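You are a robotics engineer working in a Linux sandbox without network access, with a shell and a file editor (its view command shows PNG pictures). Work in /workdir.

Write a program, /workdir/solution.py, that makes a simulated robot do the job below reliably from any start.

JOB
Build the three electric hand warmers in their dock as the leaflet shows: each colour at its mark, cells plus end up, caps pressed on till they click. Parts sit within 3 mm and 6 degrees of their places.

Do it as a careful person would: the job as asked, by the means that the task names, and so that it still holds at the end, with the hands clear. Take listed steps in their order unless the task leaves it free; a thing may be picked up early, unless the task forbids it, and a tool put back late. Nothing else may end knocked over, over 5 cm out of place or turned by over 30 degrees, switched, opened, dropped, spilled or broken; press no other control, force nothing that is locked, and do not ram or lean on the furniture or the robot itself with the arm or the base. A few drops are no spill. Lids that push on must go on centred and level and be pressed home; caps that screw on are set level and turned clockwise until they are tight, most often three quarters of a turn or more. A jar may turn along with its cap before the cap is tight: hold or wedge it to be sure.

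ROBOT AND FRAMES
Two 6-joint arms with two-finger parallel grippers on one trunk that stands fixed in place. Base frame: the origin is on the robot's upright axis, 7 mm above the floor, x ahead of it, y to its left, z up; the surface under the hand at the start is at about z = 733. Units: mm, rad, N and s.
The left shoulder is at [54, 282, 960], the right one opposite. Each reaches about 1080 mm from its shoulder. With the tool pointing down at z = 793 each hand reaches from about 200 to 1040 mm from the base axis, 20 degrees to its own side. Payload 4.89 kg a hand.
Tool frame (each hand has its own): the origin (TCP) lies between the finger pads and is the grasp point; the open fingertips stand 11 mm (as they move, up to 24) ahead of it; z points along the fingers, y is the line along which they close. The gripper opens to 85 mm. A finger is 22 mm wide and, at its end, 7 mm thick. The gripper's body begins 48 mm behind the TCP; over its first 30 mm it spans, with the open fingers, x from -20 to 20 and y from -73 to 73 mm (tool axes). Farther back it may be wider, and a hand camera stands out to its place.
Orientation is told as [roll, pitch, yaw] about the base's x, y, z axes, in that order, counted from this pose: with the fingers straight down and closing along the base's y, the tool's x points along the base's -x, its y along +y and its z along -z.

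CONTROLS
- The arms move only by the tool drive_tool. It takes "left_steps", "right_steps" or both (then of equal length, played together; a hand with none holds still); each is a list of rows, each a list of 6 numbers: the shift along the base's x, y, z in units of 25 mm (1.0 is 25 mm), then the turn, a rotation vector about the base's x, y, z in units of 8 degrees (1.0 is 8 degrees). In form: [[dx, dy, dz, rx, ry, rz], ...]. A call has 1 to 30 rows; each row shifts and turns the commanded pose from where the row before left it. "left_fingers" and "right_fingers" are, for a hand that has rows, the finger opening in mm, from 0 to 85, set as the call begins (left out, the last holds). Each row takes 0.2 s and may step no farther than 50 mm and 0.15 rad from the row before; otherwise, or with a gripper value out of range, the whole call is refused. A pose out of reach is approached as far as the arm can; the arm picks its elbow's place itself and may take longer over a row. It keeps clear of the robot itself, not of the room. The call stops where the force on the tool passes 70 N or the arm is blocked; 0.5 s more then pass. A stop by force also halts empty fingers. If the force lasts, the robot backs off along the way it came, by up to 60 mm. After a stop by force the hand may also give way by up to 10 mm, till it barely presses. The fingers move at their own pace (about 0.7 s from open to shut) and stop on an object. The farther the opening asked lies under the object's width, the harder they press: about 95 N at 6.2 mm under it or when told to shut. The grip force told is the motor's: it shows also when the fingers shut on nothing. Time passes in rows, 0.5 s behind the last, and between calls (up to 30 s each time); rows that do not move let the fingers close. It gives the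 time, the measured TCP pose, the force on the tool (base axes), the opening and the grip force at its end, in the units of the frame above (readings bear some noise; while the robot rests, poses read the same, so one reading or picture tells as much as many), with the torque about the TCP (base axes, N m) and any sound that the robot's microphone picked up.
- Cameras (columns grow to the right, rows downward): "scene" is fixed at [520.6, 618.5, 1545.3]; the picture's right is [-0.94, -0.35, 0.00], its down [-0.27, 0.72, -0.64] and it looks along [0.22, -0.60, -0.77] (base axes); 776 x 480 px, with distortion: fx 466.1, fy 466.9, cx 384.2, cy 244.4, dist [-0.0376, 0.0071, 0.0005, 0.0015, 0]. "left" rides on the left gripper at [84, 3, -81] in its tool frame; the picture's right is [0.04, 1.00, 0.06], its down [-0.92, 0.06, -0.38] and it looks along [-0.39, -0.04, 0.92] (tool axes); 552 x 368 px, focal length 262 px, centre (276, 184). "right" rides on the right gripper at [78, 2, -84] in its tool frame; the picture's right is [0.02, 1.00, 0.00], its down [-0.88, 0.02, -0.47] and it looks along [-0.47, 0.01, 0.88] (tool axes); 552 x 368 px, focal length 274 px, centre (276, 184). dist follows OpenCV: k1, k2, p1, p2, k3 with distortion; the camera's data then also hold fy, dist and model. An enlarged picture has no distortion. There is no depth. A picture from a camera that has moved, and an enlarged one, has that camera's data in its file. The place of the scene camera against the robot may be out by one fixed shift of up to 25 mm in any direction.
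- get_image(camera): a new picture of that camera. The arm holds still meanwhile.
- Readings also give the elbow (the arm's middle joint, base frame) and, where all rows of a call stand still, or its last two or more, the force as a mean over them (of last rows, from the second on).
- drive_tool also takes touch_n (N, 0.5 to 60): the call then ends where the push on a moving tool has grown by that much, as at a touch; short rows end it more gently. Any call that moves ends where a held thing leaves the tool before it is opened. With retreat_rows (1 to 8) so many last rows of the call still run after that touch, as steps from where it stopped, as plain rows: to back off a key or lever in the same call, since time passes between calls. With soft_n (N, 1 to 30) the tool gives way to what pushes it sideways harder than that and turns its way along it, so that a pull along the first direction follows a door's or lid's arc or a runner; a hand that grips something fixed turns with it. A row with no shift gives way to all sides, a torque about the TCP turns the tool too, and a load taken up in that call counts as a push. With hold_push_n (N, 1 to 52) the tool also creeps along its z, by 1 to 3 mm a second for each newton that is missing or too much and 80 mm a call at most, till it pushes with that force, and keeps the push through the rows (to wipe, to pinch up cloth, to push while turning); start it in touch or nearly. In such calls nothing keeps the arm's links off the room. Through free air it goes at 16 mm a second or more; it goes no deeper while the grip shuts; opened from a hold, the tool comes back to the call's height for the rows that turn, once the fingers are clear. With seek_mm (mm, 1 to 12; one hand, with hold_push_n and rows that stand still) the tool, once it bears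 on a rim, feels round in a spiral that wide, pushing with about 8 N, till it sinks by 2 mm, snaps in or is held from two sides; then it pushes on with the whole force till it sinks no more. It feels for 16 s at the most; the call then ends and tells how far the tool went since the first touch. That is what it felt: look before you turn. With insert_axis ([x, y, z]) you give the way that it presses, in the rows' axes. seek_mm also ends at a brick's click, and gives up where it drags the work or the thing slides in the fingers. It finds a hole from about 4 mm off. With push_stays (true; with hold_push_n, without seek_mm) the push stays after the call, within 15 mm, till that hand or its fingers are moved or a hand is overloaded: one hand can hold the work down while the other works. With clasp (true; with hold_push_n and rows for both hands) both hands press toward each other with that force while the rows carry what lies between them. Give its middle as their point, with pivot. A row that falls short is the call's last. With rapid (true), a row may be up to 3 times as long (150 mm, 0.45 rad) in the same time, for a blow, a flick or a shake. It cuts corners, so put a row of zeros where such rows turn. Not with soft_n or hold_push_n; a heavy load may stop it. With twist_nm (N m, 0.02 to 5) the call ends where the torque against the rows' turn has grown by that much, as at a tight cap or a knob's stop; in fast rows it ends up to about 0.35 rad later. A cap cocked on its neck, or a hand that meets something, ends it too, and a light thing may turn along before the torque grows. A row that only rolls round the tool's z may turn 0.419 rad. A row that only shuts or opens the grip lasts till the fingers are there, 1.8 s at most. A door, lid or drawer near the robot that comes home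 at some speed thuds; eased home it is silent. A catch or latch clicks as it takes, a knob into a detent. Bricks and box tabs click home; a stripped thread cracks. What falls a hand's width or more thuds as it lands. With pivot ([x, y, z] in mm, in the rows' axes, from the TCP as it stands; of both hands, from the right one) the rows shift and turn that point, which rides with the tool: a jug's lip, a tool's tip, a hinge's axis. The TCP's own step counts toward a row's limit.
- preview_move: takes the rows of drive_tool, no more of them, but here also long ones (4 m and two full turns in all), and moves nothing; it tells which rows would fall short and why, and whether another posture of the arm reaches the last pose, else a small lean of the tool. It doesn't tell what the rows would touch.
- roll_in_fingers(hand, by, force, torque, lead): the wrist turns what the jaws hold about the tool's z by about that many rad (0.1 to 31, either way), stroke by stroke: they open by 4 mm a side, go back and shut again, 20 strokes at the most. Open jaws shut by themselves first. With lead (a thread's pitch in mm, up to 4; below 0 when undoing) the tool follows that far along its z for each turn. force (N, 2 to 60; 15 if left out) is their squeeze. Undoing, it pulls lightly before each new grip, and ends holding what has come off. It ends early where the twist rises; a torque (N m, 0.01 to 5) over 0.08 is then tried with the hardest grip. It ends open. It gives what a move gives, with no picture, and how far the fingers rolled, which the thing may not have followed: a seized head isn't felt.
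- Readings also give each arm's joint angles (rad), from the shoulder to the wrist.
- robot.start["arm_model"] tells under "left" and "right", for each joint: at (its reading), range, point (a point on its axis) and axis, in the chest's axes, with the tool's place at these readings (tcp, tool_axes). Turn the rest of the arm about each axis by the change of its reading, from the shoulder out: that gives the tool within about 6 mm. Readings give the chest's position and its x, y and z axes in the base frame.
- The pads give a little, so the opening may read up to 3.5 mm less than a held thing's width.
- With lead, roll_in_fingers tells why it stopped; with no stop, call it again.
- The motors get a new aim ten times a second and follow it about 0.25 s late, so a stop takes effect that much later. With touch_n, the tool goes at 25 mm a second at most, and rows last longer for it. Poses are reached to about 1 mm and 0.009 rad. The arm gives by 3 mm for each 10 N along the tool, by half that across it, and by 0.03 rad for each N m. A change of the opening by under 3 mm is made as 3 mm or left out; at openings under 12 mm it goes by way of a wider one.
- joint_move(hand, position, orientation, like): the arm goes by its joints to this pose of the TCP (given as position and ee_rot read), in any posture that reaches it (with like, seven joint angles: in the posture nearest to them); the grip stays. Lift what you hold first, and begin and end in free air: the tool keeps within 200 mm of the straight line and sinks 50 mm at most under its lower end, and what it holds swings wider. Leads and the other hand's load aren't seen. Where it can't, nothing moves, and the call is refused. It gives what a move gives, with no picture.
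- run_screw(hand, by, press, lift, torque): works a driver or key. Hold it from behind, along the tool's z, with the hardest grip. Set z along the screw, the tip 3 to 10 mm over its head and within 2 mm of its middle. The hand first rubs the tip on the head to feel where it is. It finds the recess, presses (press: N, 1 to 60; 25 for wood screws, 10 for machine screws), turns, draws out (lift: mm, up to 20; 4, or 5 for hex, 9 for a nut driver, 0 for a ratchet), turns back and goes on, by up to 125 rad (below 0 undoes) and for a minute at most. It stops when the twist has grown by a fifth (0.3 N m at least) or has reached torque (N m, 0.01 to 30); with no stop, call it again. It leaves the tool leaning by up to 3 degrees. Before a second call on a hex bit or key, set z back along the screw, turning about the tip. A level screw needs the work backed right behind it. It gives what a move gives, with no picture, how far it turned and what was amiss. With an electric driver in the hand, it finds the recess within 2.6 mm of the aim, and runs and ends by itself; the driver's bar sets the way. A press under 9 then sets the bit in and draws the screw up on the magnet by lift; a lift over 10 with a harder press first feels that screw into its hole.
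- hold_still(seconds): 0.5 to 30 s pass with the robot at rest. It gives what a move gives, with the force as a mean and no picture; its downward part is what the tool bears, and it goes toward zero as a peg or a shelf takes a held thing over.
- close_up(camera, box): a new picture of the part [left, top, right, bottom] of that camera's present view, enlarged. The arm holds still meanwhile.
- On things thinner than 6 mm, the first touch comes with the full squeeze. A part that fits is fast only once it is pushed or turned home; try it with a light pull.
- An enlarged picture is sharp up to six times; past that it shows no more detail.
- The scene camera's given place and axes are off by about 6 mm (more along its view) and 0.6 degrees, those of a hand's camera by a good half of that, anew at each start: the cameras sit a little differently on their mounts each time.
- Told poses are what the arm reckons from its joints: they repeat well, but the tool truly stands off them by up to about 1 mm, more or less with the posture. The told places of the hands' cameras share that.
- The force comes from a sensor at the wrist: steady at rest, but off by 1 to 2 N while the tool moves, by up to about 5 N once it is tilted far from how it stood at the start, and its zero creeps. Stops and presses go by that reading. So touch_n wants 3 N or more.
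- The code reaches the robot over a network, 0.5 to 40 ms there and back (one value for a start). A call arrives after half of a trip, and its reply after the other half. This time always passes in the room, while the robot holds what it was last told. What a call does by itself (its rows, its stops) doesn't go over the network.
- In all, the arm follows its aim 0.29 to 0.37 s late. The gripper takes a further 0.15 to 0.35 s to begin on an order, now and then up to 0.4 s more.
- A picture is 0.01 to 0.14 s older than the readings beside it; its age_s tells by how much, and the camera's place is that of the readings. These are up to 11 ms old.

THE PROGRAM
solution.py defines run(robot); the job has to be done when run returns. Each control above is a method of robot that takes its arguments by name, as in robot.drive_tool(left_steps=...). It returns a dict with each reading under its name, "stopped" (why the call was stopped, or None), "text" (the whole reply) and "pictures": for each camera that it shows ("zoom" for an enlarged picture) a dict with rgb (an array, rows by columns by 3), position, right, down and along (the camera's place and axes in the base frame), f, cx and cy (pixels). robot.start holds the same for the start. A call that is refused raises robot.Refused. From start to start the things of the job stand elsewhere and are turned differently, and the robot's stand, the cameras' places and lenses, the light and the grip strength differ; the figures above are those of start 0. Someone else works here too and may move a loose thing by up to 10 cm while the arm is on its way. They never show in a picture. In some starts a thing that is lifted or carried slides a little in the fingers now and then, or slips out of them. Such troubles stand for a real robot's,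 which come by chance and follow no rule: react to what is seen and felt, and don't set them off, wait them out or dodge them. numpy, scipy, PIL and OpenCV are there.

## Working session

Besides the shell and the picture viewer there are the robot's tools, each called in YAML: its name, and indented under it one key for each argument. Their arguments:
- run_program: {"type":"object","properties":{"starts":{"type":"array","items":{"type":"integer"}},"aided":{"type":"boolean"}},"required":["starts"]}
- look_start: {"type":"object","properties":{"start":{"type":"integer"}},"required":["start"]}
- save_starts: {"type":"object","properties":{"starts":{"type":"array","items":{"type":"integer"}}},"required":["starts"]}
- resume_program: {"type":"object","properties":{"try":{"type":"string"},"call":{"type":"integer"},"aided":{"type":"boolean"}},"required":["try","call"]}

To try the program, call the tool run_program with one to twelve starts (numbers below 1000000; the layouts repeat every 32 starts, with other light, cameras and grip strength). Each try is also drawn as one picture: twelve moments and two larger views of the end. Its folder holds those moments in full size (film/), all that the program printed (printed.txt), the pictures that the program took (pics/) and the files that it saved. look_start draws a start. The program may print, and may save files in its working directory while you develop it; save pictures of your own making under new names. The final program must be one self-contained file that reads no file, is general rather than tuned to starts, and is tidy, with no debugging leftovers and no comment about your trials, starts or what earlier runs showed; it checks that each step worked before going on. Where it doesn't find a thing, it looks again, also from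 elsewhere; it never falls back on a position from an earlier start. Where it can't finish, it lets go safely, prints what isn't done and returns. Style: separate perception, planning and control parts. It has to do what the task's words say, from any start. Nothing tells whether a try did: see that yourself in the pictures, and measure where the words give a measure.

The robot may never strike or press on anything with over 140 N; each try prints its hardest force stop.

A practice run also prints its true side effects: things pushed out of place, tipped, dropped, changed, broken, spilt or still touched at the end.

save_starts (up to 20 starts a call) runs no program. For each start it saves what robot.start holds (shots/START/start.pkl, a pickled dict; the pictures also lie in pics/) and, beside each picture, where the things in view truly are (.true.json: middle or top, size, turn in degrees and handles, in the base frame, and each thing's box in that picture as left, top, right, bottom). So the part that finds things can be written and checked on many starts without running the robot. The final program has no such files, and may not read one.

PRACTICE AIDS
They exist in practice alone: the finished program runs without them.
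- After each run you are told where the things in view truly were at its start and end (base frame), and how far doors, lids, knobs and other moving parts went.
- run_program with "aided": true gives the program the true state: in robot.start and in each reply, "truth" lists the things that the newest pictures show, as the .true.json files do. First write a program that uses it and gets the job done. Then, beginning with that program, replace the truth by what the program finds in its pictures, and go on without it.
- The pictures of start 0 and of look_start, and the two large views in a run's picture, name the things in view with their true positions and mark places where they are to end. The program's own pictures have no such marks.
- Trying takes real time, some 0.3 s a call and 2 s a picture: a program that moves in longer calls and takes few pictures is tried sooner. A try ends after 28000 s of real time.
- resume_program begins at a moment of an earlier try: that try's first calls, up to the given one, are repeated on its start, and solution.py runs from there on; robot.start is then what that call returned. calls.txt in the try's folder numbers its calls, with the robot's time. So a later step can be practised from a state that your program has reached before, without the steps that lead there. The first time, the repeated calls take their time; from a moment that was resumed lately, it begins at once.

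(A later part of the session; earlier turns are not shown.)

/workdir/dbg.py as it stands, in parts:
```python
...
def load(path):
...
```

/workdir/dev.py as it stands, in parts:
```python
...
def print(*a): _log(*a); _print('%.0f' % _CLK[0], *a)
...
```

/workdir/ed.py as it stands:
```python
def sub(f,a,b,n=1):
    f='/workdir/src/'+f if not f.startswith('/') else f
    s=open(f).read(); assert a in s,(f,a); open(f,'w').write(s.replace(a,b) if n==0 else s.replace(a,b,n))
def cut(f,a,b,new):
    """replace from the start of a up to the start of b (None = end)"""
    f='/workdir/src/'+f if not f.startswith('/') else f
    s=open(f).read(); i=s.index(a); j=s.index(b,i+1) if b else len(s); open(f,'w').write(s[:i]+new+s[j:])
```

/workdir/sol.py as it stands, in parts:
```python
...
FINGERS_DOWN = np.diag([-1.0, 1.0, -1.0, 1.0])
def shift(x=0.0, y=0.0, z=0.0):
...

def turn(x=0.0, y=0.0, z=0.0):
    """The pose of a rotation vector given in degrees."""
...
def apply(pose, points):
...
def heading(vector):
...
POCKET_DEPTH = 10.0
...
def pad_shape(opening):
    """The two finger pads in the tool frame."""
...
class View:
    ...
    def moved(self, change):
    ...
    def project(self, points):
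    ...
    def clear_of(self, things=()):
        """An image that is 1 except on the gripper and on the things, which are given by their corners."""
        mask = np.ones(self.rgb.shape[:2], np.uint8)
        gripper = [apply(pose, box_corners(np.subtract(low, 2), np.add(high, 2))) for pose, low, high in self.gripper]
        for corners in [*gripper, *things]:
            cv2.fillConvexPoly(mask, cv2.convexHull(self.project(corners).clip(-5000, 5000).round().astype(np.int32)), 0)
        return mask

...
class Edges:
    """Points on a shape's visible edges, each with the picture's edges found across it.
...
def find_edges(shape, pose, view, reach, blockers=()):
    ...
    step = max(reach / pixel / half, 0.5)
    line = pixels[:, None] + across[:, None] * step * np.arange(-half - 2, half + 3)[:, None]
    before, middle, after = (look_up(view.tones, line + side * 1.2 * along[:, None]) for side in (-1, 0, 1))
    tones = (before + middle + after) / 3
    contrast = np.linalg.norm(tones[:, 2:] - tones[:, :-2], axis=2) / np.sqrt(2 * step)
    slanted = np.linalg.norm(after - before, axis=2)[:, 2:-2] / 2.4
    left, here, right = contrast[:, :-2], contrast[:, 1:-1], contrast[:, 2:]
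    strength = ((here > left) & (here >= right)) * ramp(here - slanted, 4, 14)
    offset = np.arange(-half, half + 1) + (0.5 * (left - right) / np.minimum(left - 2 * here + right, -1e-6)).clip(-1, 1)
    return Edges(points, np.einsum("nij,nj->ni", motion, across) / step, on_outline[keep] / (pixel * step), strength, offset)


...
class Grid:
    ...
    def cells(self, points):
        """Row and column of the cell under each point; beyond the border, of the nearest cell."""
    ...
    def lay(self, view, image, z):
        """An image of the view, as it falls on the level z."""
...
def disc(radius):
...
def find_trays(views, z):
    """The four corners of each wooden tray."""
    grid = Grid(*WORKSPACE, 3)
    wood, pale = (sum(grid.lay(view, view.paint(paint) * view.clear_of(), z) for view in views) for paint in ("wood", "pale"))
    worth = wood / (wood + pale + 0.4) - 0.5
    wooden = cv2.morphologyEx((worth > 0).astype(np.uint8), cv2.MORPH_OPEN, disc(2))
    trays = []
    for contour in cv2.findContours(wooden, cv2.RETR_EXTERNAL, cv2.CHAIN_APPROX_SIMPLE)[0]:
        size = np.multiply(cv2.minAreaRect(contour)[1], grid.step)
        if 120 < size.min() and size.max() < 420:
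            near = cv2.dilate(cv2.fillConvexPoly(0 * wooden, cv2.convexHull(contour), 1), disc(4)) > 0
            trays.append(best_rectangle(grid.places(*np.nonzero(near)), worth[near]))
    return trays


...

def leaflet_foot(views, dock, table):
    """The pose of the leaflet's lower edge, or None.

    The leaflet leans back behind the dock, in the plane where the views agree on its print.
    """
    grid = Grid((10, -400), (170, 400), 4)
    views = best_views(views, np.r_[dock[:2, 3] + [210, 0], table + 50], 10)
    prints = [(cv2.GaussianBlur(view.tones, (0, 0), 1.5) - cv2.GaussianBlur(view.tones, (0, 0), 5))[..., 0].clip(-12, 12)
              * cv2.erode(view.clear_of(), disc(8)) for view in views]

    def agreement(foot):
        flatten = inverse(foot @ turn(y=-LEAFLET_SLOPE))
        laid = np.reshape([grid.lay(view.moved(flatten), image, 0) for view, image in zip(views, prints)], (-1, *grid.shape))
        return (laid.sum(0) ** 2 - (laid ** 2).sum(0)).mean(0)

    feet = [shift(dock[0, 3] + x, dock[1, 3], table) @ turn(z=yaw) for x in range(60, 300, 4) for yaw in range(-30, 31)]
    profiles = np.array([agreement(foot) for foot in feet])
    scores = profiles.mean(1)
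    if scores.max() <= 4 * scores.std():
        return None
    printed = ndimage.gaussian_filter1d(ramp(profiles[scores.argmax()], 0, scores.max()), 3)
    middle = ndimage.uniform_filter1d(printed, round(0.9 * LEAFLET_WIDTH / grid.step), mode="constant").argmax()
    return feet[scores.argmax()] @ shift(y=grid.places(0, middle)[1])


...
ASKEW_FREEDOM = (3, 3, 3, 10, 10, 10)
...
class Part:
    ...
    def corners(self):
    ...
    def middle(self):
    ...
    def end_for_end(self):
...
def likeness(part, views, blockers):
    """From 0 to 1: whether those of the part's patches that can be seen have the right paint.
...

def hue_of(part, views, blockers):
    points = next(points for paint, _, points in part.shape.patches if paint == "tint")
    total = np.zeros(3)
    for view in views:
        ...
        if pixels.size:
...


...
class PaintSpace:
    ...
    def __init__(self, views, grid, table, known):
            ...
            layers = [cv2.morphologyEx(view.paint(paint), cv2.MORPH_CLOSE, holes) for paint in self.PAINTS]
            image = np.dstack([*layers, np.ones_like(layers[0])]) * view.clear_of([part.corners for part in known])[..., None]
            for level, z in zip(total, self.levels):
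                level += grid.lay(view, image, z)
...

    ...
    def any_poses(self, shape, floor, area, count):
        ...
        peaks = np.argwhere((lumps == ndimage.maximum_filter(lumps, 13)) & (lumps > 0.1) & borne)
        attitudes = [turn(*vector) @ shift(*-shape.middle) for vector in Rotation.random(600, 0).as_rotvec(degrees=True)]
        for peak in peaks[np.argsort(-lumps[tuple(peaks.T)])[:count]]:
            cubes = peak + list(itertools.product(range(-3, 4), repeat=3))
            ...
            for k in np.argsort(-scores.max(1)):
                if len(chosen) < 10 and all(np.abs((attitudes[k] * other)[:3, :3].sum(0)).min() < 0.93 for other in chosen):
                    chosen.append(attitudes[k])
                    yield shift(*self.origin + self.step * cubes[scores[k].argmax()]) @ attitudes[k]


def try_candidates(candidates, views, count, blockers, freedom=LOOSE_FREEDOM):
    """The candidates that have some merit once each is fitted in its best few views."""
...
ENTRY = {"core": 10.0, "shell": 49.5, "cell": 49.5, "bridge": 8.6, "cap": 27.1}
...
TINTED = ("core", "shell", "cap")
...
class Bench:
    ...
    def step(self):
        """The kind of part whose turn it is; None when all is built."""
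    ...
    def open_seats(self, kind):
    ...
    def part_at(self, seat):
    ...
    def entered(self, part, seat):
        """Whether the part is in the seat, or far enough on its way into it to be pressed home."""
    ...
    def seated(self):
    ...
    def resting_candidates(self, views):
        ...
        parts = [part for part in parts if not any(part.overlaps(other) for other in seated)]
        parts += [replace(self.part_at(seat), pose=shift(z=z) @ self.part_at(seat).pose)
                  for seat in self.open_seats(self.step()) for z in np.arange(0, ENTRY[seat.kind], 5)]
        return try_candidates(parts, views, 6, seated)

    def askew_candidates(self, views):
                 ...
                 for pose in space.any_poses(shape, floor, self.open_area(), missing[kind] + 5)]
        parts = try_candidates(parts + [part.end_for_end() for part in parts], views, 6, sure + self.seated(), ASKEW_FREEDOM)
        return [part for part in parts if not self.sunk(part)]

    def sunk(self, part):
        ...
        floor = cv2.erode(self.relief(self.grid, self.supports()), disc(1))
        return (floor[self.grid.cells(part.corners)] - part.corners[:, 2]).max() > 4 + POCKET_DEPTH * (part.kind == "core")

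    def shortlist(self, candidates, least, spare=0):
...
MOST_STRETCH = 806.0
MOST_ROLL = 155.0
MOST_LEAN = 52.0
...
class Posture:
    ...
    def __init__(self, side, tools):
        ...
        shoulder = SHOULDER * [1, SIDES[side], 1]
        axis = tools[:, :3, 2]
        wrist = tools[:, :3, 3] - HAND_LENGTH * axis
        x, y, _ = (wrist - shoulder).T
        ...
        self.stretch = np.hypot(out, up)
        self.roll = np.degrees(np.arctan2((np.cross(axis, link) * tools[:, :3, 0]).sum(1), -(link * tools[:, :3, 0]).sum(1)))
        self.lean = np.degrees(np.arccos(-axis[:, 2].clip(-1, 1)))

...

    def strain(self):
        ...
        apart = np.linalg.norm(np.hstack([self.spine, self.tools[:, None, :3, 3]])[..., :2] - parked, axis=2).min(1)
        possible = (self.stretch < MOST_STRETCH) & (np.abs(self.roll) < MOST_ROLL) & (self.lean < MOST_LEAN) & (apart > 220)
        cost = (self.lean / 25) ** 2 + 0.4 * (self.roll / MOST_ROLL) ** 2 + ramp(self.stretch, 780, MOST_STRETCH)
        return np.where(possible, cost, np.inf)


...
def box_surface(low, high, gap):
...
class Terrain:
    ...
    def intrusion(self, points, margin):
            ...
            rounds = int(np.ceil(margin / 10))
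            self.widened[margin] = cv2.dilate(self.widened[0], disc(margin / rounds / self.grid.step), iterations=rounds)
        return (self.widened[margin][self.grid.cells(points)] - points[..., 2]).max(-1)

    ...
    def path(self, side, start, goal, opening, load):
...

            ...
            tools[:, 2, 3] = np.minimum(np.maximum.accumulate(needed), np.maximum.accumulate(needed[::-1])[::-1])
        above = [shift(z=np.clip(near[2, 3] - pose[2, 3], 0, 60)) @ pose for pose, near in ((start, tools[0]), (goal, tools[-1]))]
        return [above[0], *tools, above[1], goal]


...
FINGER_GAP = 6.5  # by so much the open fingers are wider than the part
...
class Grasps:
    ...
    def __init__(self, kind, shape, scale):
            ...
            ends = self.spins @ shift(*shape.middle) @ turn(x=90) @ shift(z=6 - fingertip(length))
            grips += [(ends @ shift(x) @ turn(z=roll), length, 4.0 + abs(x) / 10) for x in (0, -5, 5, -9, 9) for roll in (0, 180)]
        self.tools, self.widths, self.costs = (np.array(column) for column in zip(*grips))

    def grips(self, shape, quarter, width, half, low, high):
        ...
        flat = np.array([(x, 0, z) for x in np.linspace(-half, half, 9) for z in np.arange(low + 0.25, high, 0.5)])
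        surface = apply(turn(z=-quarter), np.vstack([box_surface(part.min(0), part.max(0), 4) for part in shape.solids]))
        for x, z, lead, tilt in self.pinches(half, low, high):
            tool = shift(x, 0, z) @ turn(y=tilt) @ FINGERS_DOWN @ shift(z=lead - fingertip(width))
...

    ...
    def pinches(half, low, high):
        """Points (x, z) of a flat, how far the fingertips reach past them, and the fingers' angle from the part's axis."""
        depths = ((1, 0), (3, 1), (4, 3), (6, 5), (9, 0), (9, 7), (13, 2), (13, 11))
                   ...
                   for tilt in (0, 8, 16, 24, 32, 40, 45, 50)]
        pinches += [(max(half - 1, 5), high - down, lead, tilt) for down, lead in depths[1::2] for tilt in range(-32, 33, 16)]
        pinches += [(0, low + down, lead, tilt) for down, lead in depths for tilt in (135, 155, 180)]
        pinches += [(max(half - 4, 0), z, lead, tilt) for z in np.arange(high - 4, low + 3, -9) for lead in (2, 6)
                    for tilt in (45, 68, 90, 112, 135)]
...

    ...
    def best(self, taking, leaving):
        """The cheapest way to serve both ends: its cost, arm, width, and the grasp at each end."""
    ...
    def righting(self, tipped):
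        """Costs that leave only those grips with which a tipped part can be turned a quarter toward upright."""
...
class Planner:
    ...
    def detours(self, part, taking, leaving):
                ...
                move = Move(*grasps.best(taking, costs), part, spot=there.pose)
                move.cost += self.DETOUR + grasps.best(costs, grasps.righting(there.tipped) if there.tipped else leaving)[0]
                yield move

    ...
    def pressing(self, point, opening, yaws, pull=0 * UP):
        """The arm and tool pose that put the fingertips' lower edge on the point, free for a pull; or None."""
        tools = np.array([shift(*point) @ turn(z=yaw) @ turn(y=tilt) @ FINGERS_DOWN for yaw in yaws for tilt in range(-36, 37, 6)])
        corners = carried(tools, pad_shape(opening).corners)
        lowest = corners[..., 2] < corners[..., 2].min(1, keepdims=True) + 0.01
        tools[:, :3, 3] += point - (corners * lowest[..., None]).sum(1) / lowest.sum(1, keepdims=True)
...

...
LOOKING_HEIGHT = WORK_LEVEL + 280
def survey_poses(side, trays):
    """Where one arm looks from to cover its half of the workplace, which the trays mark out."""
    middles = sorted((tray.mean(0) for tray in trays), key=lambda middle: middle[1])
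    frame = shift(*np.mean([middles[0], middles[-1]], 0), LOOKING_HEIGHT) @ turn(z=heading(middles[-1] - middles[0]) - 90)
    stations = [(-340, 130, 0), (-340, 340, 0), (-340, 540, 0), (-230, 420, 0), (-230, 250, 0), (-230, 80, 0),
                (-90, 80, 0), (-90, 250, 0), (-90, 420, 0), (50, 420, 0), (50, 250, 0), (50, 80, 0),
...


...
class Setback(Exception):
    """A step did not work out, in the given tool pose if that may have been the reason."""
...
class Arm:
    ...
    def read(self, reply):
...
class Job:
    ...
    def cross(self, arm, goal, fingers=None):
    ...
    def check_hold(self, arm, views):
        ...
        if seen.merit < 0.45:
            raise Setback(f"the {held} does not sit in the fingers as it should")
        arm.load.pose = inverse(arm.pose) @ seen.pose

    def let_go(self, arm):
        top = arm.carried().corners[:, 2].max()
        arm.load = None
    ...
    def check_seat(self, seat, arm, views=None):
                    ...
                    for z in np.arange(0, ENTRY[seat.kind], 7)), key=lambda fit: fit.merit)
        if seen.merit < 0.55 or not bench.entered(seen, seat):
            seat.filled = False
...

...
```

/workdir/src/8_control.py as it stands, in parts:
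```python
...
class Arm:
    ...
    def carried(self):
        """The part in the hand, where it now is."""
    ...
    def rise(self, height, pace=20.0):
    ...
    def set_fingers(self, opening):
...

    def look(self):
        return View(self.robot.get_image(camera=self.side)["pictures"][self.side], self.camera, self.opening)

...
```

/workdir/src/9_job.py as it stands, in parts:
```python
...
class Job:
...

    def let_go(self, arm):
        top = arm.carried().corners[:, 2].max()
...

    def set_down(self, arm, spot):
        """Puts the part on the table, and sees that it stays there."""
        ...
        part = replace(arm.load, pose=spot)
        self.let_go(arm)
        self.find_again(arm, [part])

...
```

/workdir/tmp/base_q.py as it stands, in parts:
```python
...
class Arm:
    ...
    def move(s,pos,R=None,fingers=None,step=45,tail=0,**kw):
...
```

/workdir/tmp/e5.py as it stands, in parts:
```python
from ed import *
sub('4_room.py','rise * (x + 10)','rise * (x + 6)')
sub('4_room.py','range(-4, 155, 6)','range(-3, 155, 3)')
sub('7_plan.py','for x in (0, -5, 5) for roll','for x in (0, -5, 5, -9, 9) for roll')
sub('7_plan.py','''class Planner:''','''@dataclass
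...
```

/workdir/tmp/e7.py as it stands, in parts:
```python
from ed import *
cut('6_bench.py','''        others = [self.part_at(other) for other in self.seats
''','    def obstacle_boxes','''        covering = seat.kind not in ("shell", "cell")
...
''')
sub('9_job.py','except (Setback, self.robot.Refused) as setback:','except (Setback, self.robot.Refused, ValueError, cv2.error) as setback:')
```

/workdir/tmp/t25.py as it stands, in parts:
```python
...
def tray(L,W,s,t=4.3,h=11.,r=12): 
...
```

```bash
cd /workdir && cat > tmp/e70.py <<'EOF'
from ed import *
sub('5_parts.py','''def hue_of(part''','''def wrong_way_up(part, views, blockers):
    """Whether the paint on the part's ends plainly says that it is the other way round."""
    return likeness(part.end_for_end(), views, blockers) > likeness(part, views, blockers) + 0.5


def hue_of(part''')
sub('9_job.py','''            raise Setback(f"the {held} does not sit in the fingers as it should")
''','''            raise Setback(f"the {held} does not sit in the fingers as it should")
        if wrong_way_up(seen, views, blockers):
            arm.load = arm.load.end_for_end()
            raise Setback(f"the {held} is the wrong way up")
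''')
sub('9_job.py','''        if seen.merit < 0.55 or not bench.entered(seen, seat):''','''        if seen.merit < 0.55 or not bench.entered(seen, seat) or wrong_way_up(seen, views, blockers):''')
sub('6_bench.py','''        parts += [replace(self.part_at(seat), pose=shift(z=z) @ self.part_at(seat).pose)
                  for seat in self.open_seats(self.step()) for z in np.arange(0, ENTRY[seat.kind], 5)]
        return try_candidates(parts, views, 6, seated)''','''        inside = [replace(self.part_at(seat), pose=shift(z=z) @ self.part_at(seat).pose)
                  for seat in self.open_seats(self.step()) for z in np.arange(0, ENTRY[seat.kind], 5)]
        inside += [part.end_for_end() for part in inside if part.kind not in TINTED]
        return try_candidates(parts + inside, views, 6, seated)''')

# long lines
sub('2_vision.py','''            cv2.fillConvexPoly(mask, cv2.convexHull(self.project(corners).clip(-5000, 5000).round().astype(np.int32)), 0)
''','''            pixels = self.project(corners).clip(-5000, 5000).round().astype(np.int32)
            cv2.fillConvexPoly(mask, cv2.convexHull(pixels), 0)
''')
sub('2_vision.py','''    offset = np.arange(-half, half + 1) + (0.5 * (left - right) / np.minimum(left - 2 * here + right, -1e-6)).clip(-1, 1)
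    return Edges(points, np.einsum("nij,nj->ni", motion, across) / step, on_outline[keep] / (pixel * step), strength, offset)
''','''    between = (0.5 * (left - right) / np.minimum(left - 2 * here + right, -1e-6)).clip(-1, 1)
    pull = np.einsum("nij,nj->ni", motion, across) / step
    return Edges(points, pull, on_outline[keep] / (pixel * step), strength, np.arange(-half, half + 1) + between)
''')
sub('4_room.py','''    wood, pale = (sum(grid.lay(view, view.paint(paint) * view.clear_of(), z) for view in views) for paint in ("wood", "pale"))
''','''    wood, pale = (sum(grid.lay(view, view.paint(paint) * view.clear_of(), z) for view in views)
                  for paint in ("wood", "pale"))
''')
sub('4_room.py','''    prints = [(cv2.GaussianBlur(view.tones, (0, 0), 1.5) - cv2.GaussianBlur(view.tones, (0, 0), 5))[..., 0].clip(-12, 12)
              * cv2.erode(view.clear_of(), disc(8)) for view in views]
''','''    prints = [fine_print(view) for view in views]
''')
sub('4_room.py','''def leaflet_foot(''','''def fine_print(view):
    """The small light and dark marks in the picture, away from the gripper."""
    marks = cv2.GaussianBlur(view.tones, (0, 0), 1.5) - cv2.GaussianBlur(view.tones, (0, 0), 5)
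    return marks[..., 0].clip(-12, 12) * cv2.erode(view.clear_of(), disc(8))


def leaflet_foot(''')
sub('4_room.py','''        laid = np.reshape([grid.lay(view.moved(flatten), image, 0) for view, image in zip(views, prints)], (-1, *grid.shape))
''','''        laid = np.reshape([grid.lay(view.moved(flatten), image, 0) for view, image in zip(views, prints)],
                          (-1, *grid.shape))
''')
sub('5_parts.py','''            image = np.dstack([*layers, np.ones_like(layers[0])]) * view.clear_of([part.corners for part in known])[..., None]
''','''            telling = view.clear_of([part.corners for part in known])
            image = np.dstack([*layers, np.ones_like(layers[0])]) * telling[..., None]
''')
sub('5_parts.py','''        attitudes = [turn(*vector) @ shift(*-shape.middle) for vector in Rotation.random(600, 0).as_rotvec(degrees=True)]
''','''        turns = Rotation.random(600, 0).as_rotvec(degrees=True)
        attitudes = [turn(*vector) @ shift(*-shape.middle) for vector in turns]
''')
sub('5_parts.py','''                if len(chosen) < 10 and all(np.abs((attitudes[k] * other)[:3, :3].sum(0)).min() < 0.93 for other in chosen):
''','''                alike = (np.abs((attitudes[k] * other)[:3, :3].sum(0)).min() > 0.93 for other in chosen)
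                if len(chosen) < 10 and not any(alike):
''')
sub('6_bench.py','''        parts = try_candidates(parts + [part.end_for_end() for part in parts], views, 6, sure + self.seated(), ASKEW_FREEDOM)
''','''        parts += [part.end_for_end() for part in parts]
        parts = try_candidates(parts, views, 6, sure + self.seated(), ASKEW_FREEDOM)
''')
sub('6_bench.py','''        return (floor[self.grid.cells(part.corners)] - part.corners[:, 2]).max() > 4 + POCKET_DEPTH * (part.kind == "core")
''','''        depth = (floor[self.grid.cells(part.corners)] - part.corners[:, 2]).max()
        return depth > 4 + POCKET_DEPTH * (part.kind == "core")
''')
sub('7_plan.py','''        self.roll = np.degrees(np.arctan2((np.cross(axis, link) * tools[:, :3, 0]).sum(1), -(link * tools[:, :3, 0]).sum(1)))
''','''        self.roll = np.degrees(np.arctan2((np.cross(axis, link) * across).sum(1), -(link * across).sum(1)))
''')
sub('7_plan.py','''        axis = tools[:, :3, 2]
''','''        across, axis = tools[:, :3, 0], tools[:, :3, 2]
''')
sub('7_plan.py','''        possible = (self.stretch < MOST_STRETCH) & (np.abs(self.roll) < MOST_ROLL) & (self.lean < MOST_LEAN) & (apart > 220)
''','''        possible = (self.stretch < MOST_STRETCH) & (np.abs(self.roll) < MOST_ROLL) & (self.lean < MOST_LEAN)
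''')
sub('7_plan.py','''        return np.where(possible, cost, np.inf)''','''        return np.where(possible & (apart > 220), cost, np.inf)''')
sub('7_plan.py','''            self.widened[margin] = cv2.dilate(self.widened[0], disc(margin / rounds / self.grid.step), iterations=rounds)
''','''            brush = disc(margin / rounds / self.grid.step)
            self.widened[margin] = cv2.dilate(self.widened[0], brush, iterations=rounds)
''')
sub('7_plan.py','''        above = [shift(z=np.clip(near[2, 3] - pose[2, 3], 0, 60)) @ pose for pose, near in ((start, tools[0]), (goal, tools[-1]))]
''','''        above = [shift(z=np.clip(near[2, 3] - pose[2, 3], 0, 60)) @ pose
                 for pose, near in ((start, tools[0]), (goal, tools[-1]))]
''')
sub('7_plan.py','''            grips += [(ends @ shift(x) @ turn(z=roll), length, 4.0 + abs(x) / 10) for x in (0, -5, 5, -9, 9) for roll in (0, 180)]
''','''            grips += [(ends @ shift(x) @ turn(z=roll), length, 4.0 + abs(x) / 10)
                      for x in (0, -5, 5, -9, 9) for roll in (0, 180)]
''')
sub('7_plan.py','''        surface = apply(turn(z=-quarter), np.vstack([box_surface(part.min(0), part.max(0), 4) for part in shape.solids]))
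''','''        boxes = [box_surface(points.min(0), points.max(0), 4) for points in shape.solids]
        surface = apply(turn(z=-quarter), np.vstack(boxes))
''')
sub('7_plan.py','''"""Points (x, z) of a flat, how far the fingertips reach past them, and the fingers' angle from the part's axis."""''','''"""Points (x, z) of a flat, how far the fingertips reach past them, and the fingers' tilt from its axis."""''')
sub('7_plan.py','''        pinches += [(max(half - 1, 5), high - down, lead, tilt) for down, lead in depths[1::2] for tilt in range(-32, 33, 16)]
''','''        pinches += [(max(half - 1, 5), high - down, lead, tilt) for down, lead in depths[1::2]
                    for tilt in range(-32, 33, 16)]
''')
sub('7_plan.py','''                move.cost += self.DETOUR + grasps.best(costs, grasps.righting(there.tipped) if there.tipped else leaving)[0]
''','''                onward = grasps.righting(there.tipped) if there.tipped else leaving
                move.cost += self.DETOUR + grasps.best(costs, onward)[0]
''')
sub('7_plan.py','''        tools = np.array([shift(*point) @ turn(z=yaw) @ turn(y=tilt) @ FINGERS_DOWN for yaw in yaws for tilt in range(-36, 37, 6)])
''','''        tools = np.array([shift(*point) @ turn(z=yaw) @ turn(y=tilt) @ FINGERS_DOWN
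                          for yaw in yaws for tilt in range(-36, 37, 6)])
''')
sub('7_plan.py','''    middles = sorted((tray.mean(0) for tray in trays), key=lambda middle: middle[1])
    frame = shift(*np.mean([middles[0], middles[-1]], 0), LOOKING_HEIGHT) @ turn(z=heading(middles[-1] - middles[0]) - 90)
''','''    right, *_, left = sorted((tray.mean(0) for tray in trays), key=lambda middle: middle[1])
    frame = shift(*(right + left) / 2, LOOKING_HEIGHT) @ turn(z=heading(left - right) - 90)
''')
EOF
./py tmp/e70.py && awk 'length>120 {print FILENAME":"FNR": "$0}' src/*.py; python3 build.py dev.py && cat > tmp/unused.py <<'EOF'
import ast,collections,re
src=open('/workdir/sol.py').read(); t=ast.parse(src)
uses=collections.Counter()
for n in ast.walk(t):
    if isinstance(n,ast.Name) and isinstance(n.ctx,ast.Load): uses[n.id]+=1
    if isinstance(n,ast.Attribute) and isinstance(n.ctx,ast.Load): uses[n.attr]+=1
for n in ast.walk(t):
    if isinstance(n,(ast.FunctionDef,ast.ClassDef)) and not uses[n.name] and not n.name.startswith('__'): print('unused def',n.name)
    if isinstance(n,ast.Attribute) and isinstance(n.ctx,ast.Store) and not uses[n.attr]: print('unused attr',n.attr)
    if isinstance(n,(ast.Import,ast.ImportFrom)):
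        for a in n.names:
            if not uses[a.asname or a.name]: print('unused import',a.name)
    if isinstance(n,ast.FunctionDef):
        loads={m.id for m in ast.walk(n) if isinstance(m,ast.Name) and isinstance(m.ctx,ast.Load)}
        for m in ast.walk(n):
            if isinstance(m,ast.Name) and isinstance(m.ctx,ast.Store) and m.id not in loads and m.id!='_': print('unused local',n.name,m.id)
        for a in n.args.args:
            if a.arg not in loads: print('unused arg',n.name,a.arg)
for n in t.body:
    if isinstance(n,ast.Assign):
        for m in ast.walk(n):
            if isinstance(m,ast.Name) and isinstance(m.ctx,ast.Store) and not uses[m.id]: print('unused const',m.id)
import builtins,symtable
def walk(tab):
    for s in tab.get_symbols():
        if s.is_global() and s.is_referenced() and s.get_name() not in top and not hasattr(builtins,s.get_name()): print('undefined',tab.get_name(),s.get_name())
    for c in tab.get_children(): walk(c)
T=symtable.symtable(src,'s','exec'); top={s.get_name() for s in T.get_symbols() if s.is_assigned() or s.is_imported() or s.is_namespace()}; walk(T)
EOF
python3 tmp/unused.py
```

```text
unused def run
unused local __init__ level
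unused local __init__ level
unused arg let_go self
undefined top self
```

```bash
cd /workdir && cat > tmp/e71.py <<'EOF'
from ed import *
cut('9_job.py','    def let_go(self, arm):','    def set_down(','')
sub('9_job.py','self.let_go(arm)','arm.let_go()',0)
sub('8_control.py','''    def look(self):''','''    def let_go(self):
        """Opens the fingers a little and lifts them clear of the part."""
        top = self.carried().corners[:, 2].max()
        self.load = None
        self.set_fingers(self.opening + FINGER_GAP)
        self.rise(top + 25 - apply(self.pose, pad_shape(self.opening).corners)[:, 2].min())

    def look(self):''')
EOF
./py tmp/e71.py && python3 build.py dev.py && python3 tmp/unused.py
```

```text
unused def run
unused local __init__ level
unused local __init__ level
undefined top self
```

run_program:
  starts: [65,66,70,71,73,75]

```text
start 65: the program ran to its end; ended at 656 s after 440 calls; force stops 0; side effects: none; picture: runs/021_start65/film.png
truly, at the start (base frame, mm): pink heater core middle [701.0, 298.0, 785.0], turned 109.0 degrees; pink metal shell middle [818.0, 397.0, 775.0], turned 95.0 degrees; rechargeable cell middle [928.0, -283.0, 786.0], turned -110.0 degrees; rechargeable cell middle [949.0, -317.0, 786.0], turned 88.0 degrees; contact bridge middle [736.0, -360.0, 754.0], turned 83.0 degrees; teal heater core middle [882.0, 408.0, 785.0], turned 44.0 degrees; teal metal shell middle [724.0, 212.0, 777.0], turned 27.0 degrees; rechargeable cell middle [1006.0, -378.0, 786.0], turned 144.0 degrees; rechargeable cell middle [897.0, -231.0, 786.0], turned 22.0 degrees; contact bridge middle [674.0, -372.0, 754.0], turned 72.0 degrees; purple heater core middle [766.0, 315.0, 785.0], turned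 -99.0 degrees; purple metal shell middle [883.0, 219.0, 775.0], turned 65.0 degrees; rechargeable cell middle [900.0, -308.0, 786.0], turned 69.0 degrees; rechargeable cell middle [903.0, -386.0, 786.0], turned 129.0 degrees; contact bridge middle [717.0, -435.0, 754.0], turned 169.0 degrees; pink warmer cap middle [590.0, 386.0, 764.0], turned 62.0 degrees
truly, at the end (base frame, mm): pink heater core middle [818.0, 87.0, 794.0], turned 110.0 degrees; pink metal shell middle [818.0, 87.0, 798.0], turned -70.0 degrees; teal heater core middle [848.0, 4.0, 794.0], turned -70.0 degrees; teal metal shell middle [848.0, 4.0, 798.0], turned -70.0 degrees; purple heater core middle [877.0, -79.0, 794.0], turned 110.0 degrees; purple metal shell middle [878.0, -79.0, 798.0], turned 110.0 degrees; pink warmer cap middle [818.0, 87.0, 838.0], turned -71.0 degrees; teal warmer cap middle [848.0, 4.0, 838.0], turned -70.0 degrees; purple warmer cap middle [877.0, -79.0, 838.0], turned -70.0 degrees
656 All three warmers are built.
calls 441 pics 171

start 66: the program ran to its end; ended at 674 s after 446 calls; force stops 0; side effects: none; picture: runs/021_start66/film.png
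truly, at the start (base frame, mm): pink heater core middle [891.0, 402.0, 776.0], turned 151.0 degrees; pink metal shell middle [810.0, 282.0, 763.0], turned -146.0 degrees; rechargeable cell middle [959.0, -153.0, 774.0], turned -64.0 degrees; rechargeable cell middle [957.0, -251.0, 774.0], turned -37.0 degrees; contact bridge middle [731.0, -319.0, 742.0], turned 113.0 degrees; teal heater core middle [702.0, 410.0, 773.0], turned 55.0 degrees; teal metal shell middle [853.0, 448.0, 763.0], turned 143.0 degrees; rechargeable cell middle [1061.0, -294.0, 768.0], turned 1.0 degrees; rechargeable cell middle [888.0, -168.0, 774.0], turned -10.0 degrees; contact bridge middle [829.0, -330.0, 748.0], turned -42.0 degrees; purple heater core middle [792.0, 385.0, 773.0], turned 40.0 degrees; purple metal shell middle [890.0, 293.0, 763.0], turned 127.0 degrees; rechargeable cell middle [905.0, -244.0, 774.0], turned -60.0 degrees; rechargeable cell middle [903.0, -344.0, 774.0], turned 180.0 degrees; contact bridge middle [779.0, -216.0, 748.0], turned 107.0 degrees; pink warmer cap middle [766.0, 444.0, 760.0], turned 58.0 degrees
truly, at the end (base frame, mm): pink heater core middle [887.0, 133.0, 782.0], turned -110.0 degrees; pink metal shell middle [888.0, 133.0, 786.0], turned -110.0 degrees; rechargeable cell middle [861.0, 61.0, 797.0], turned 38.0 degrees; teal heater core middle [857.0, 51.0, 782.0], turned 70.0 degrees; teal metal shell middle [857.0, 51.0, 786.0], turned -110.0 degrees; purple heater core middle [827.0, -31.0, 782.0], turned 70.0 degrees; purple metal shell middle [827.0, -31.0, 786.0], turned -110.0 degrees; pink warmer cap middle [887.0, 133.0, 826.0], turned 70.0 degrees; teal warmer cap middle [857.0, 51.0, 826.0], turned -110.0 degrees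; purple warmer cap middle [827.0, -31.0, 826.0], turned 70.0 degrees
674 All three warmers are built.
calls 447 pics 175

start 70: the program ran to its end; ended at 784 s after 548 calls; force stops 0; side effects: none; picture: runs/021_start70/film.png
truly, at the start (base frame, mm): pink heater core middle [912.0, 291.0, 768.0], turned 22.0 degrees; pink metal shell middle [849.0, 152.0, 759.0], turned 52.0 degrees; rechargeable cell middle [903.0, -305.0, 768.0], turned 23.0 degrees; rechargeable cell middle [904.0, -395.0, 768.0], turned -92.0 degrees; contact bridge middle [739.0, -273.0, 745.0], turned 78.0 degrees; teal heater core middle [947.0, 226.0, 768.0], turned -143.0 degrees; teal metal shell middle [773.0, 143.0, 761.0], turned -127.0 degrees; rechargeable cell middle [840.0, -506.0, 763.0], turned -30.0 degrees; rechargeable cell middle [812.0, -284.0, 768.0], turned -123.0 degrees; contact bridge middle [606.0, -255.0, 739.0], turned -4.0 degrees; purple heater core middle [938.0, 157.0, 768.0], turned -60.0 degrees; purple metal shell middle [872.0, 229.0, 759.0], turned -138.0 degrees; rechargeable cell middle [845.0, -316.0, 768.0], turned 177.0 degrees; rechargeable cell middle [829.0, -405.0, 768.0], turned 63.0 degrees; contact bridge middle [749.0, -367.0, 745.0], turned -156.0 degrees; pink warmer cap middle [804.0, 272.0, 754.0], turned -13.0 degrees
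truly, at the end (base frame, mm): pink heater core middle [785.0, -20.0, 775.0], turned -43.0 degrees; pink metal shell middle [784.0, -20.0, 779.0], turned 137.0 degrees; teal heater core middle [843.0, -73.0, 775.0], turned 137.0 degrees; teal metal shell middle [843.0, -73.0, 779.0], turned -43.0 degrees; contact bridge middle [900.0, -127.0, 818.0], turned -43.0 degrees; purple heater core middle [900.0, -127.0, 775.0], turned -43.0 degrees; purple metal shell middle [900.0, -127.0, 779.0], turned 137.0 degrees; pink warmer cap middle [785.0, -20.0, 815.0], turned -43.0 degrees; teal warmer cap middle [843.0, -73.0, 815.0], turned 137.0 degrees; purple warmer cap middle [900.0, -127.0, 815.0], turned 138.0 degrees
584 Setback: the purple cap slipped out of the fingers.
784 All three warmers are built.
calls 549 pics 223

start 71: the program ran to its end; ended at 952 s after 811 calls; force stops 0; side effects: none; picture: runs/021_start71/film.png
truly, at the start (base frame, mm): pink heater core middle [934.0, 140.0, 784.0], turned -45.0 degrees; pink metal shell middle [876.0, 290.0, 775.0], turned 136.0 degrees; rechargeable cell middle [873.0, -331.0, 784.0], turned -160.0 degrees; rechargeable cell middle [885.0, -406.0, 784.0], turned 149.0 degrees; contact bridge middle [687.0, -418.0, 761.0], turned 51.0 degrees; teal heater core middle [872.0, 144.0, 784.0], turned -7.0 degrees; teal metal shell middle [802.0, 194.0, 775.0], turned -103.0 degrees; rechargeable cell middle [907.0, -482.0, 779.0], turned 80.0 degrees; rechargeable cell middle [810.0, -316.0, 784.0], turned 170.0 degrees; contact bridge middle [730.0, -288.0, 761.0], turned -20.0 degrees; purple heater core middle [943.0, 240.0, 784.0], turned -10.0 degrees; purple metal shell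 middle [868.0, 199.0, 775.0], turned 10.0 degrees; rechargeable cell middle [794.0, -384.0, 784.0], turned 121.0 degrees; rechargeable cell middle [779.0, -451.0, 784.0], turned -95.0 degrees; contact bridge middle [635.0, -235.0, 755.0], turned -18.0 degrees; pink warmer cap middle [790.0, 328.0, 770.0], turned 89.0 degrees
truly, at the end (base frame, mm): pink heater core middle [891.0, -29.0, 791.0], turned -136.0 degrees; pink metal shell middle [876.0, 290.0, 775.0], turned 136.0 degrees; rechargeable cell middle [873.0, -331.0, 784.0], turned -160.0 degrees; rechargeable cell middle [885.0, -406.0, 784.0], turned 149.0 degrees; contact bridge middle [687.0, -418.0, 761.0], turned 51.0 degrees; teal heater core middle [872.0, 144.0, 784.0], turned -7.0 degrees; teal metal shell middle [802.0, 194.0, 775.0], turned -103.0 degrees; rechargeable cell middle [907.0, -482.0, 779.0], turned 80.0 degrees; rechargeable cell middle [810.0, -316.0, 784.0], turned 170.0 degrees; contact bridge middle [730.0, -288.0, 761.0], turned -20.0 degrees; purple heater core middle [777.0, -136.0, 791.0], turned 43.0 degrees; purple metal shell middle [868.0, 199.0, 775.0], turned 10.0 degrees; rechargeable cell middle [794.0, -384.0, 784.0], turned 121.0 degrees; rechargeable cell middle [779.0, -451.0, 784.0], turned -95.0 degrees; contact bridge middle [635.0, -235.0, 755.0], turned -18.0 degrees; pink warmer cap middle [790.0, 328.0, 770.0], turned 89.0 degrees
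203 Setback: no core is to be found where it can be taken.
310 Setback: no core is to be found where it can be taken.
434 Setback: no core is to be found where it can be taken.
559 Setback: no core is to be found where it can be taken.
686 Setback: no core is to be found where it can be taken.
812 Setback: no core is to be found where it can be taken.
935 Setback: no core is to be found where it can be taken.
952 Not done: core of the teal warmer, shell of the pink warmer, shell of the teal warmer, shell of the purple warmer, cell of the pink warmer, cell of the pink warmer, cell of the teal warmer, cell of the teal warmer, cell of the purple warmer, cell of the purple warmer, bridge of the pink warmer, bridge of the teal warmer, bridge of the purple warmer, cap of the pink warmer, cap of the teal warmer, cap of the purple warmer.
calls 812 pics 479

start 73: the program ran to its end; ended at 669 s after 446 calls; force stops 0; side effects: none; picture: runs/021_start73/film.png
truly, at the start (base frame, mm): pink heater core middle [850.0, 55.0, 771.0], turned 23.0 degrees; pink metal shell middle [909.0, 28.0, 761.0], turned -13.0 degrees; rechargeable cell middle [818.0, -461.0, 772.0], turned -100.0 degrees; rechargeable cell middle [826.0, -532.0, 772.0], turned -25.0 degrees; contact bridge middle [629.0, -481.0, 747.0], turned 165.0 degrees; teal heater core middle [920.0, 82.0, 771.0], turned -15.0 degrees; teal metal shell middle [910.0, 193.0, 761.0], turned 67.0 degrees; rechargeable cell middle [849.0, -557.0, 766.0], turned 121.0 degrees; rechargeable cell middle [778.0, -441.0, 772.0], turned -113.0 degrees; contact bridge middle [501.0, -441.0, 741.0], turned 77.0 degrees; purple heater core middle [965.0, 155.0, 771.0], turned -159.0 degrees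; purple metal shell middle [841.0, 125.0, 761.0], turned 49.0 degrees; rechargeable cell middle [742.0, -472.0, 772.0], turned 87.0 degrees; rechargeable cell middle [731.0, -542.0, 772.0], turned -15.0 degrees; contact bridge middle [582.0, -385.0, 741.0], turned -69.0 degrees; pink warmer cap middle [625.0, 214.0, 751.0], turned -136.0 degrees
truly, at the end (base frame, mm): pink heater core middle [873.0, -141.0, 779.0], turned 25.0 degrees; pink metal shell middle [873.0, -142.0, 783.0], turned -155.0 degrees; rechargeable cell middle [786.0, -180.0, 793.0], turned -70.0 degrees; rechargeable cell middle [806.0, -171.0, 793.0], turned 30.0 degrees; contact bridge middle [797.0, -176.0, 825.0], turned -155.0 degrees; teal heater core middle [796.0, -176.0, 779.0], turned 25.0 degrees; teal metal shell middle [797.0, -176.0, 783.0], turned 25.0 degrees; rechargeable cell middle [730.0, -207.0, 793.0], turned 165.0 degrees; rechargeable cell middle [710.0, -215.0, 793.0], turned -93.0 degrees; contact bridge middle [873.0, -142.0, 825.0], turned 24.0 degrees; purple heater core middle [720.0, -211.0, 779.0], turned -155.0 degrees; purple metal shell middle [720.0, -211.0, 783.0], turned 24.0 degrees; rechargeable cell middle [863.0, -146.0, 793.0], turned 110.0 degrees; contact bridge middle [720.0, -212.0, 825.0], turned -155.0 degrees; pink warmer cap middle [873.0, -141.0, 822.0], turned -156.0 degrees; teal warmer cap middle [796.0, -176.0, 822.0], turned 24.0 degrees
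669 All three warmers are built.
calls 447 pics 175

start 75: the program ran to its end; ended at 632 s after 443 calls; force stops 0; side effects: none; picture: runs/021_start75/film.png
truly, at the start (base frame, mm): pink heater core middle [763.0, 353.0, 781.0], turned 61.0 degrees; pink metal shell middle [867.0, 304.0, 771.0], turned -117.0 degrees; rechargeable cell middle [959.0, -258.0, 782.0], turned -23.0 degrees; rechargeable cell middle [950.0, -304.0, 782.0], turned -58.0 degrees; contact bridge middle [709.0, -307.0, 750.0], turned 60.0 degrees; teal heater core middle [898.0, 209.0, 781.0], turned 169.0 degrees; teal metal shell middle [785.0, 225.0, 771.0], turned -135.0 degrees; rechargeable cell middle [986.0, -369.0, 782.0], turned 134.0 degrees; rechargeable cell middle [866.0, -209.0, 782.0], turned -132.0 degrees; contact bridge middle [637.0, -265.0, 750.0], turned -118.0 degrees; purple heater core middle [932.0, 390.0, 781.0], turned -65.0 degrees; purple metal shell middle [853.0, 374.0, 771.0], turned 47.0 degrees; rechargeable cell middle [832.0, -353.0, 782.0], turned -112.0 degrees; rechargeable cell middle [842.0, -416.0, 782.0], turned -54.0 degrees; contact bridge middle [798.0, -257.0, 756.0], turned -160.0 degrees; pink warmer cap middle [519.0, 264.0, 760.0], turned 153.0 degrees
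truly, at the end (base frame, mm): pink heater core middle [894.0, 69.0, 790.0], turned 59.0 degrees; pink metal shell middle [893.0, 69.0, 794.0], turned -121.0 degrees; teal heater core middle [849.0, -7.0, 790.0], turned 59.0 degrees; teal metal shell middle [849.0, -8.0, 794.0], turned -121.0 degrees; purple heater core middle [804.0, -83.0, 790.0], turned -121.0 degrees; purple metal shell middle [804.0, -83.0, 794.0], turned 59.0 degrees; pink warmer cap middle [894.0, 69.0, 835.0], turned 59.0 degrees; teal warmer cap middle [849.0, -7.0, 835.0], turned 59.0 degrees; purple warmer cap middle [804.0, -83.0, 835.0], turned -121.0 degrees
632 All three warmers are built.
calls 444 pics 177
```

```bash
cd /workdir && grep -v "reg \|fit #" runs/021_start71/log.txt | head -90 | cut -c1-330
```

```text
  70.5 dock [834.1 -81.5 770.4] -136.7 s=0.9258
  70.5 stock #71 0 of 18 000000000000000000 
    
   obst [([502, -400], 115, 70), ([597, 453], 126, 59), ([614, 384], 100, 33), ([637, -233], 35, 102), ([668, 222], 85, 361), ([679, -9], 265, 228), ([911, -480], 75, 62)]
  70.5 resting_candidates 76 cpu 7.5
 111.3 stock #120 17 of 18 000000000000000000 
   purple coreU m0.83 [943.6 240.2 783.2] y-9 t0
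   pink coreU m0.76 [934.6 140.3 783.9] y134 t0
   teal shellU m0.95 [803.  194.4 773.9] y76 t0
   purple shellU m0.93 [869.  198.5 774.2] y10 t0
   pink shellU m0.92 [876.1 290.  774.5] y135 t0
   cellU m0.89 [ 906.8 -482.1  778.3] y53 t0
   cellU m0.88 [ 885.  -405.7  783.6] y49 t0
   cellU m0.80 [ 794.9 -383.3  783.4] y16 t0
   cellU m0.79 [ 779.5 -451.2  783.5] y46 t0
   cellU m0.78 [ 810.3 -315.8  783.4] y17 t0
   cellU m0.74 [ 874.5 -330.1  783.3] y35 t1
   bridgeU m0.93 [ 687.2 -417.8  760.8] y50 t0
   bridgeU m0.93 [ 729.6 -287.1  760.9] y160 t0
   bridgeU m0.92 [ 635.  -233.9  755.4] y162 t0
   teal capU m0.80 [635.1 215.5 762. ] y70 t0
   pink capU m0.78 [790.7 327.6 768.8] y89 t0
   purple capU m0.74 [696.7 227.3 762.2] y74 t0 
   obst [([502, -400], 115, 71), ([614, 385], 129, 39), ([606, 445], 135, 28), ([679, -9], 265, 227)]
 111.3 MOVE #120 ('pink coreU m0.76 [934.6 140.3 783.9] y134 t0', 'left', 'cost 2.5 w 42.2 tilt 16', 'core of the pink warmer') cpu 0.2
 149.2    SEAT [-0.  -0.6  0.6]
 149.2 MOVE #136 ('purple coreU m0.83 [943.6 240.2 783.2] y-9 t0', 'left', 'cost 4.7 w 22.5 tilt 8', array([586. ,  92. , 748.2])) cpu 1.0
 176.7 MOVE #151 ('purple coreU m0.70 [585.5  91.4 777.6] y0 t0', 'right', 'cost 0.7 w 22.5 tilt 0', 'core of the purple warmer') cpu 0.2
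 203.0    SEAT [0.5 0.2 0.7]
 203.0 MOVE #167 None cpu 0.0
 203.0 Setback: no core is to be found where it can be taken.
 274.9 REVIEW [834.1 -81.5 770.4] -136.7 101000000000000000 2 6 cpu 3.5
 274.9 resting_candidates 73 cpu 8.9
 310.0 stock #275 15 of 16 101000000000000000 
   teal shellU m0.94 [803.4 194.  773.6] y76 t0
   pink shellU m0.89 [876.2 289.6 774.3] y135 t0
   purple shellU m0.88 [869.  198.3 774. ] y9 t0
   cellU m0.88 [ 906.6 -481.9  778.7] y51 t0
   cellU m0.85 [ 884.6 -405.5  784.4] y43 t0
   cellU m0.77 [ 875.3 -330.3  782.9] y18 t2
   cellU m0.77 [ 779.8 -451.1  783.2] y52 t0
   cellU m0.76 [ 810.1 -315.6  783.4] y26 t0
   cellU m0.76 [ 795.1 -383.2  783.7] y21 t1
   bridgeU m0.93 [ 729.6 -287.2  761.1] y160 t1
   bridgeU m0.93 [ 687.3 -417.7  760.5] y50 t0
   bridgeU m0.90 [ 635.1 -233.8  755.5] y162 t0
   purple capU m0.82 [697.  226.9 761.7] y74 t0
   pink capU m0.78 [790.7 327.3 768.6] y90 t0
   teal capU m0.75 [635.1 215.3 761.6] y71 t0 
   obst [([502, -400], 115, 67), ([600, 372], 161, 15), ([604, 446], 135, 20), ([679, -9], 265, 232)]
 310.0 MOVE #275 None cpu 0.0
 310.0 Setback: no core is to be found where it can be taken.
 397.8 REVIEW [834.1 -81.5 770.4] -136.7 101000000000000000 2 6 cpu 3.6
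 397.8 resting_candidates 71 cpu 8.4
 433.8 stock #382 15 of 16 101000000000000000 
   purple shellU m0.88 [869.  198.5 774.1] y9 t0
   pink shellU m0.88 [876.1 289.8 774.7] y135 t0
   teal shellU m0.86 [803.2 194.2 773.8] y75 t0
   cellU m0.88 [ 907.1 -482.1  778.1] y51 t0
   cellU m0.84 [ 885.2 -405.5  783.7] y53 t0
   cellU m0.80 [ 809.9 -315.8  784.4] y21 t0
   cellU m0.78 [ 794.3 -383.4  784.1] y29 t0
   cellU m0.75 [ 872.7 -330.1  784.6] y52 t0
   cellU m0.72 [ 778.8 -451.2  785. ] y148 t0
   bridgeU m0.93 [ 634.9 -234.2  756.5] y162 t0
   bridgeU m0.93 [ 686.9 -417.8  761.5] y50 t0
   bridgeU m0.90 [ 729.2 -287.4  761.9] y160 t0
   purple capU m0.79 [697.  227.2 761.8] y74 t0
   teal capU m0.74 [635.2 215.4 761.9] y71 t1
   pink capU m0.71 [790.7 327.5 768.7] y90 t0 
   obst [([502, -399], 115, 69), ([603, 452], 135, 36), ([621, 391], 115, 23), ([679, -9], 265, 223)]
 433.8 MOVE #382 None cpu 0.0
 433.8 Setback: no core is to be found where it can be taken.
 522.1 REVIEW [834.1 -81.5 770.4] -136.7 101000000000000000 2 6 cpu 4.1
 522.1 resting_candidates 73 cpu 9.3
 559.4 stock #489 15 of 16 101000000000000000 
   teal shellU m0.94 [802.5 194.  774.8] y76 t0
   purple shellU m0.91 [868.5 198.3 774.6] y9 t0
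   pink shellU m0.86 [876.2 289.8 774.3] y135 t0
   cellU m0.88 [ 884.5 -405.2  784.5] y51 t0
   cellU m0.83 [ 906.7 -482.   778.9] y57 t0
   cellU m0.79 [ 794.5 -383.3  784.5] y13 t0
   cellU m0.78 [ 810.1 -315.6  784. ] y27 t0
   cellU m0.75 [ 873.5 -330.2  783.1] y18 t0
   cellU m0.74 [ 778.8 -451.   785.3] y43 t0
   bridgeU m0.93 [ 687.  -417.6  761.3] y50 t0
   bridgeU m0.93 [ 729.5 -287.2  761.9] y160 t0
   bridgeU m0.92 [ 635.  -234.1  756.6] y162 t0
   purple capU m0.82 [696.9 227.  762.2] y74 t0
   pink capU m0.76 [790.7 327.4 768.8] y90 t0
```

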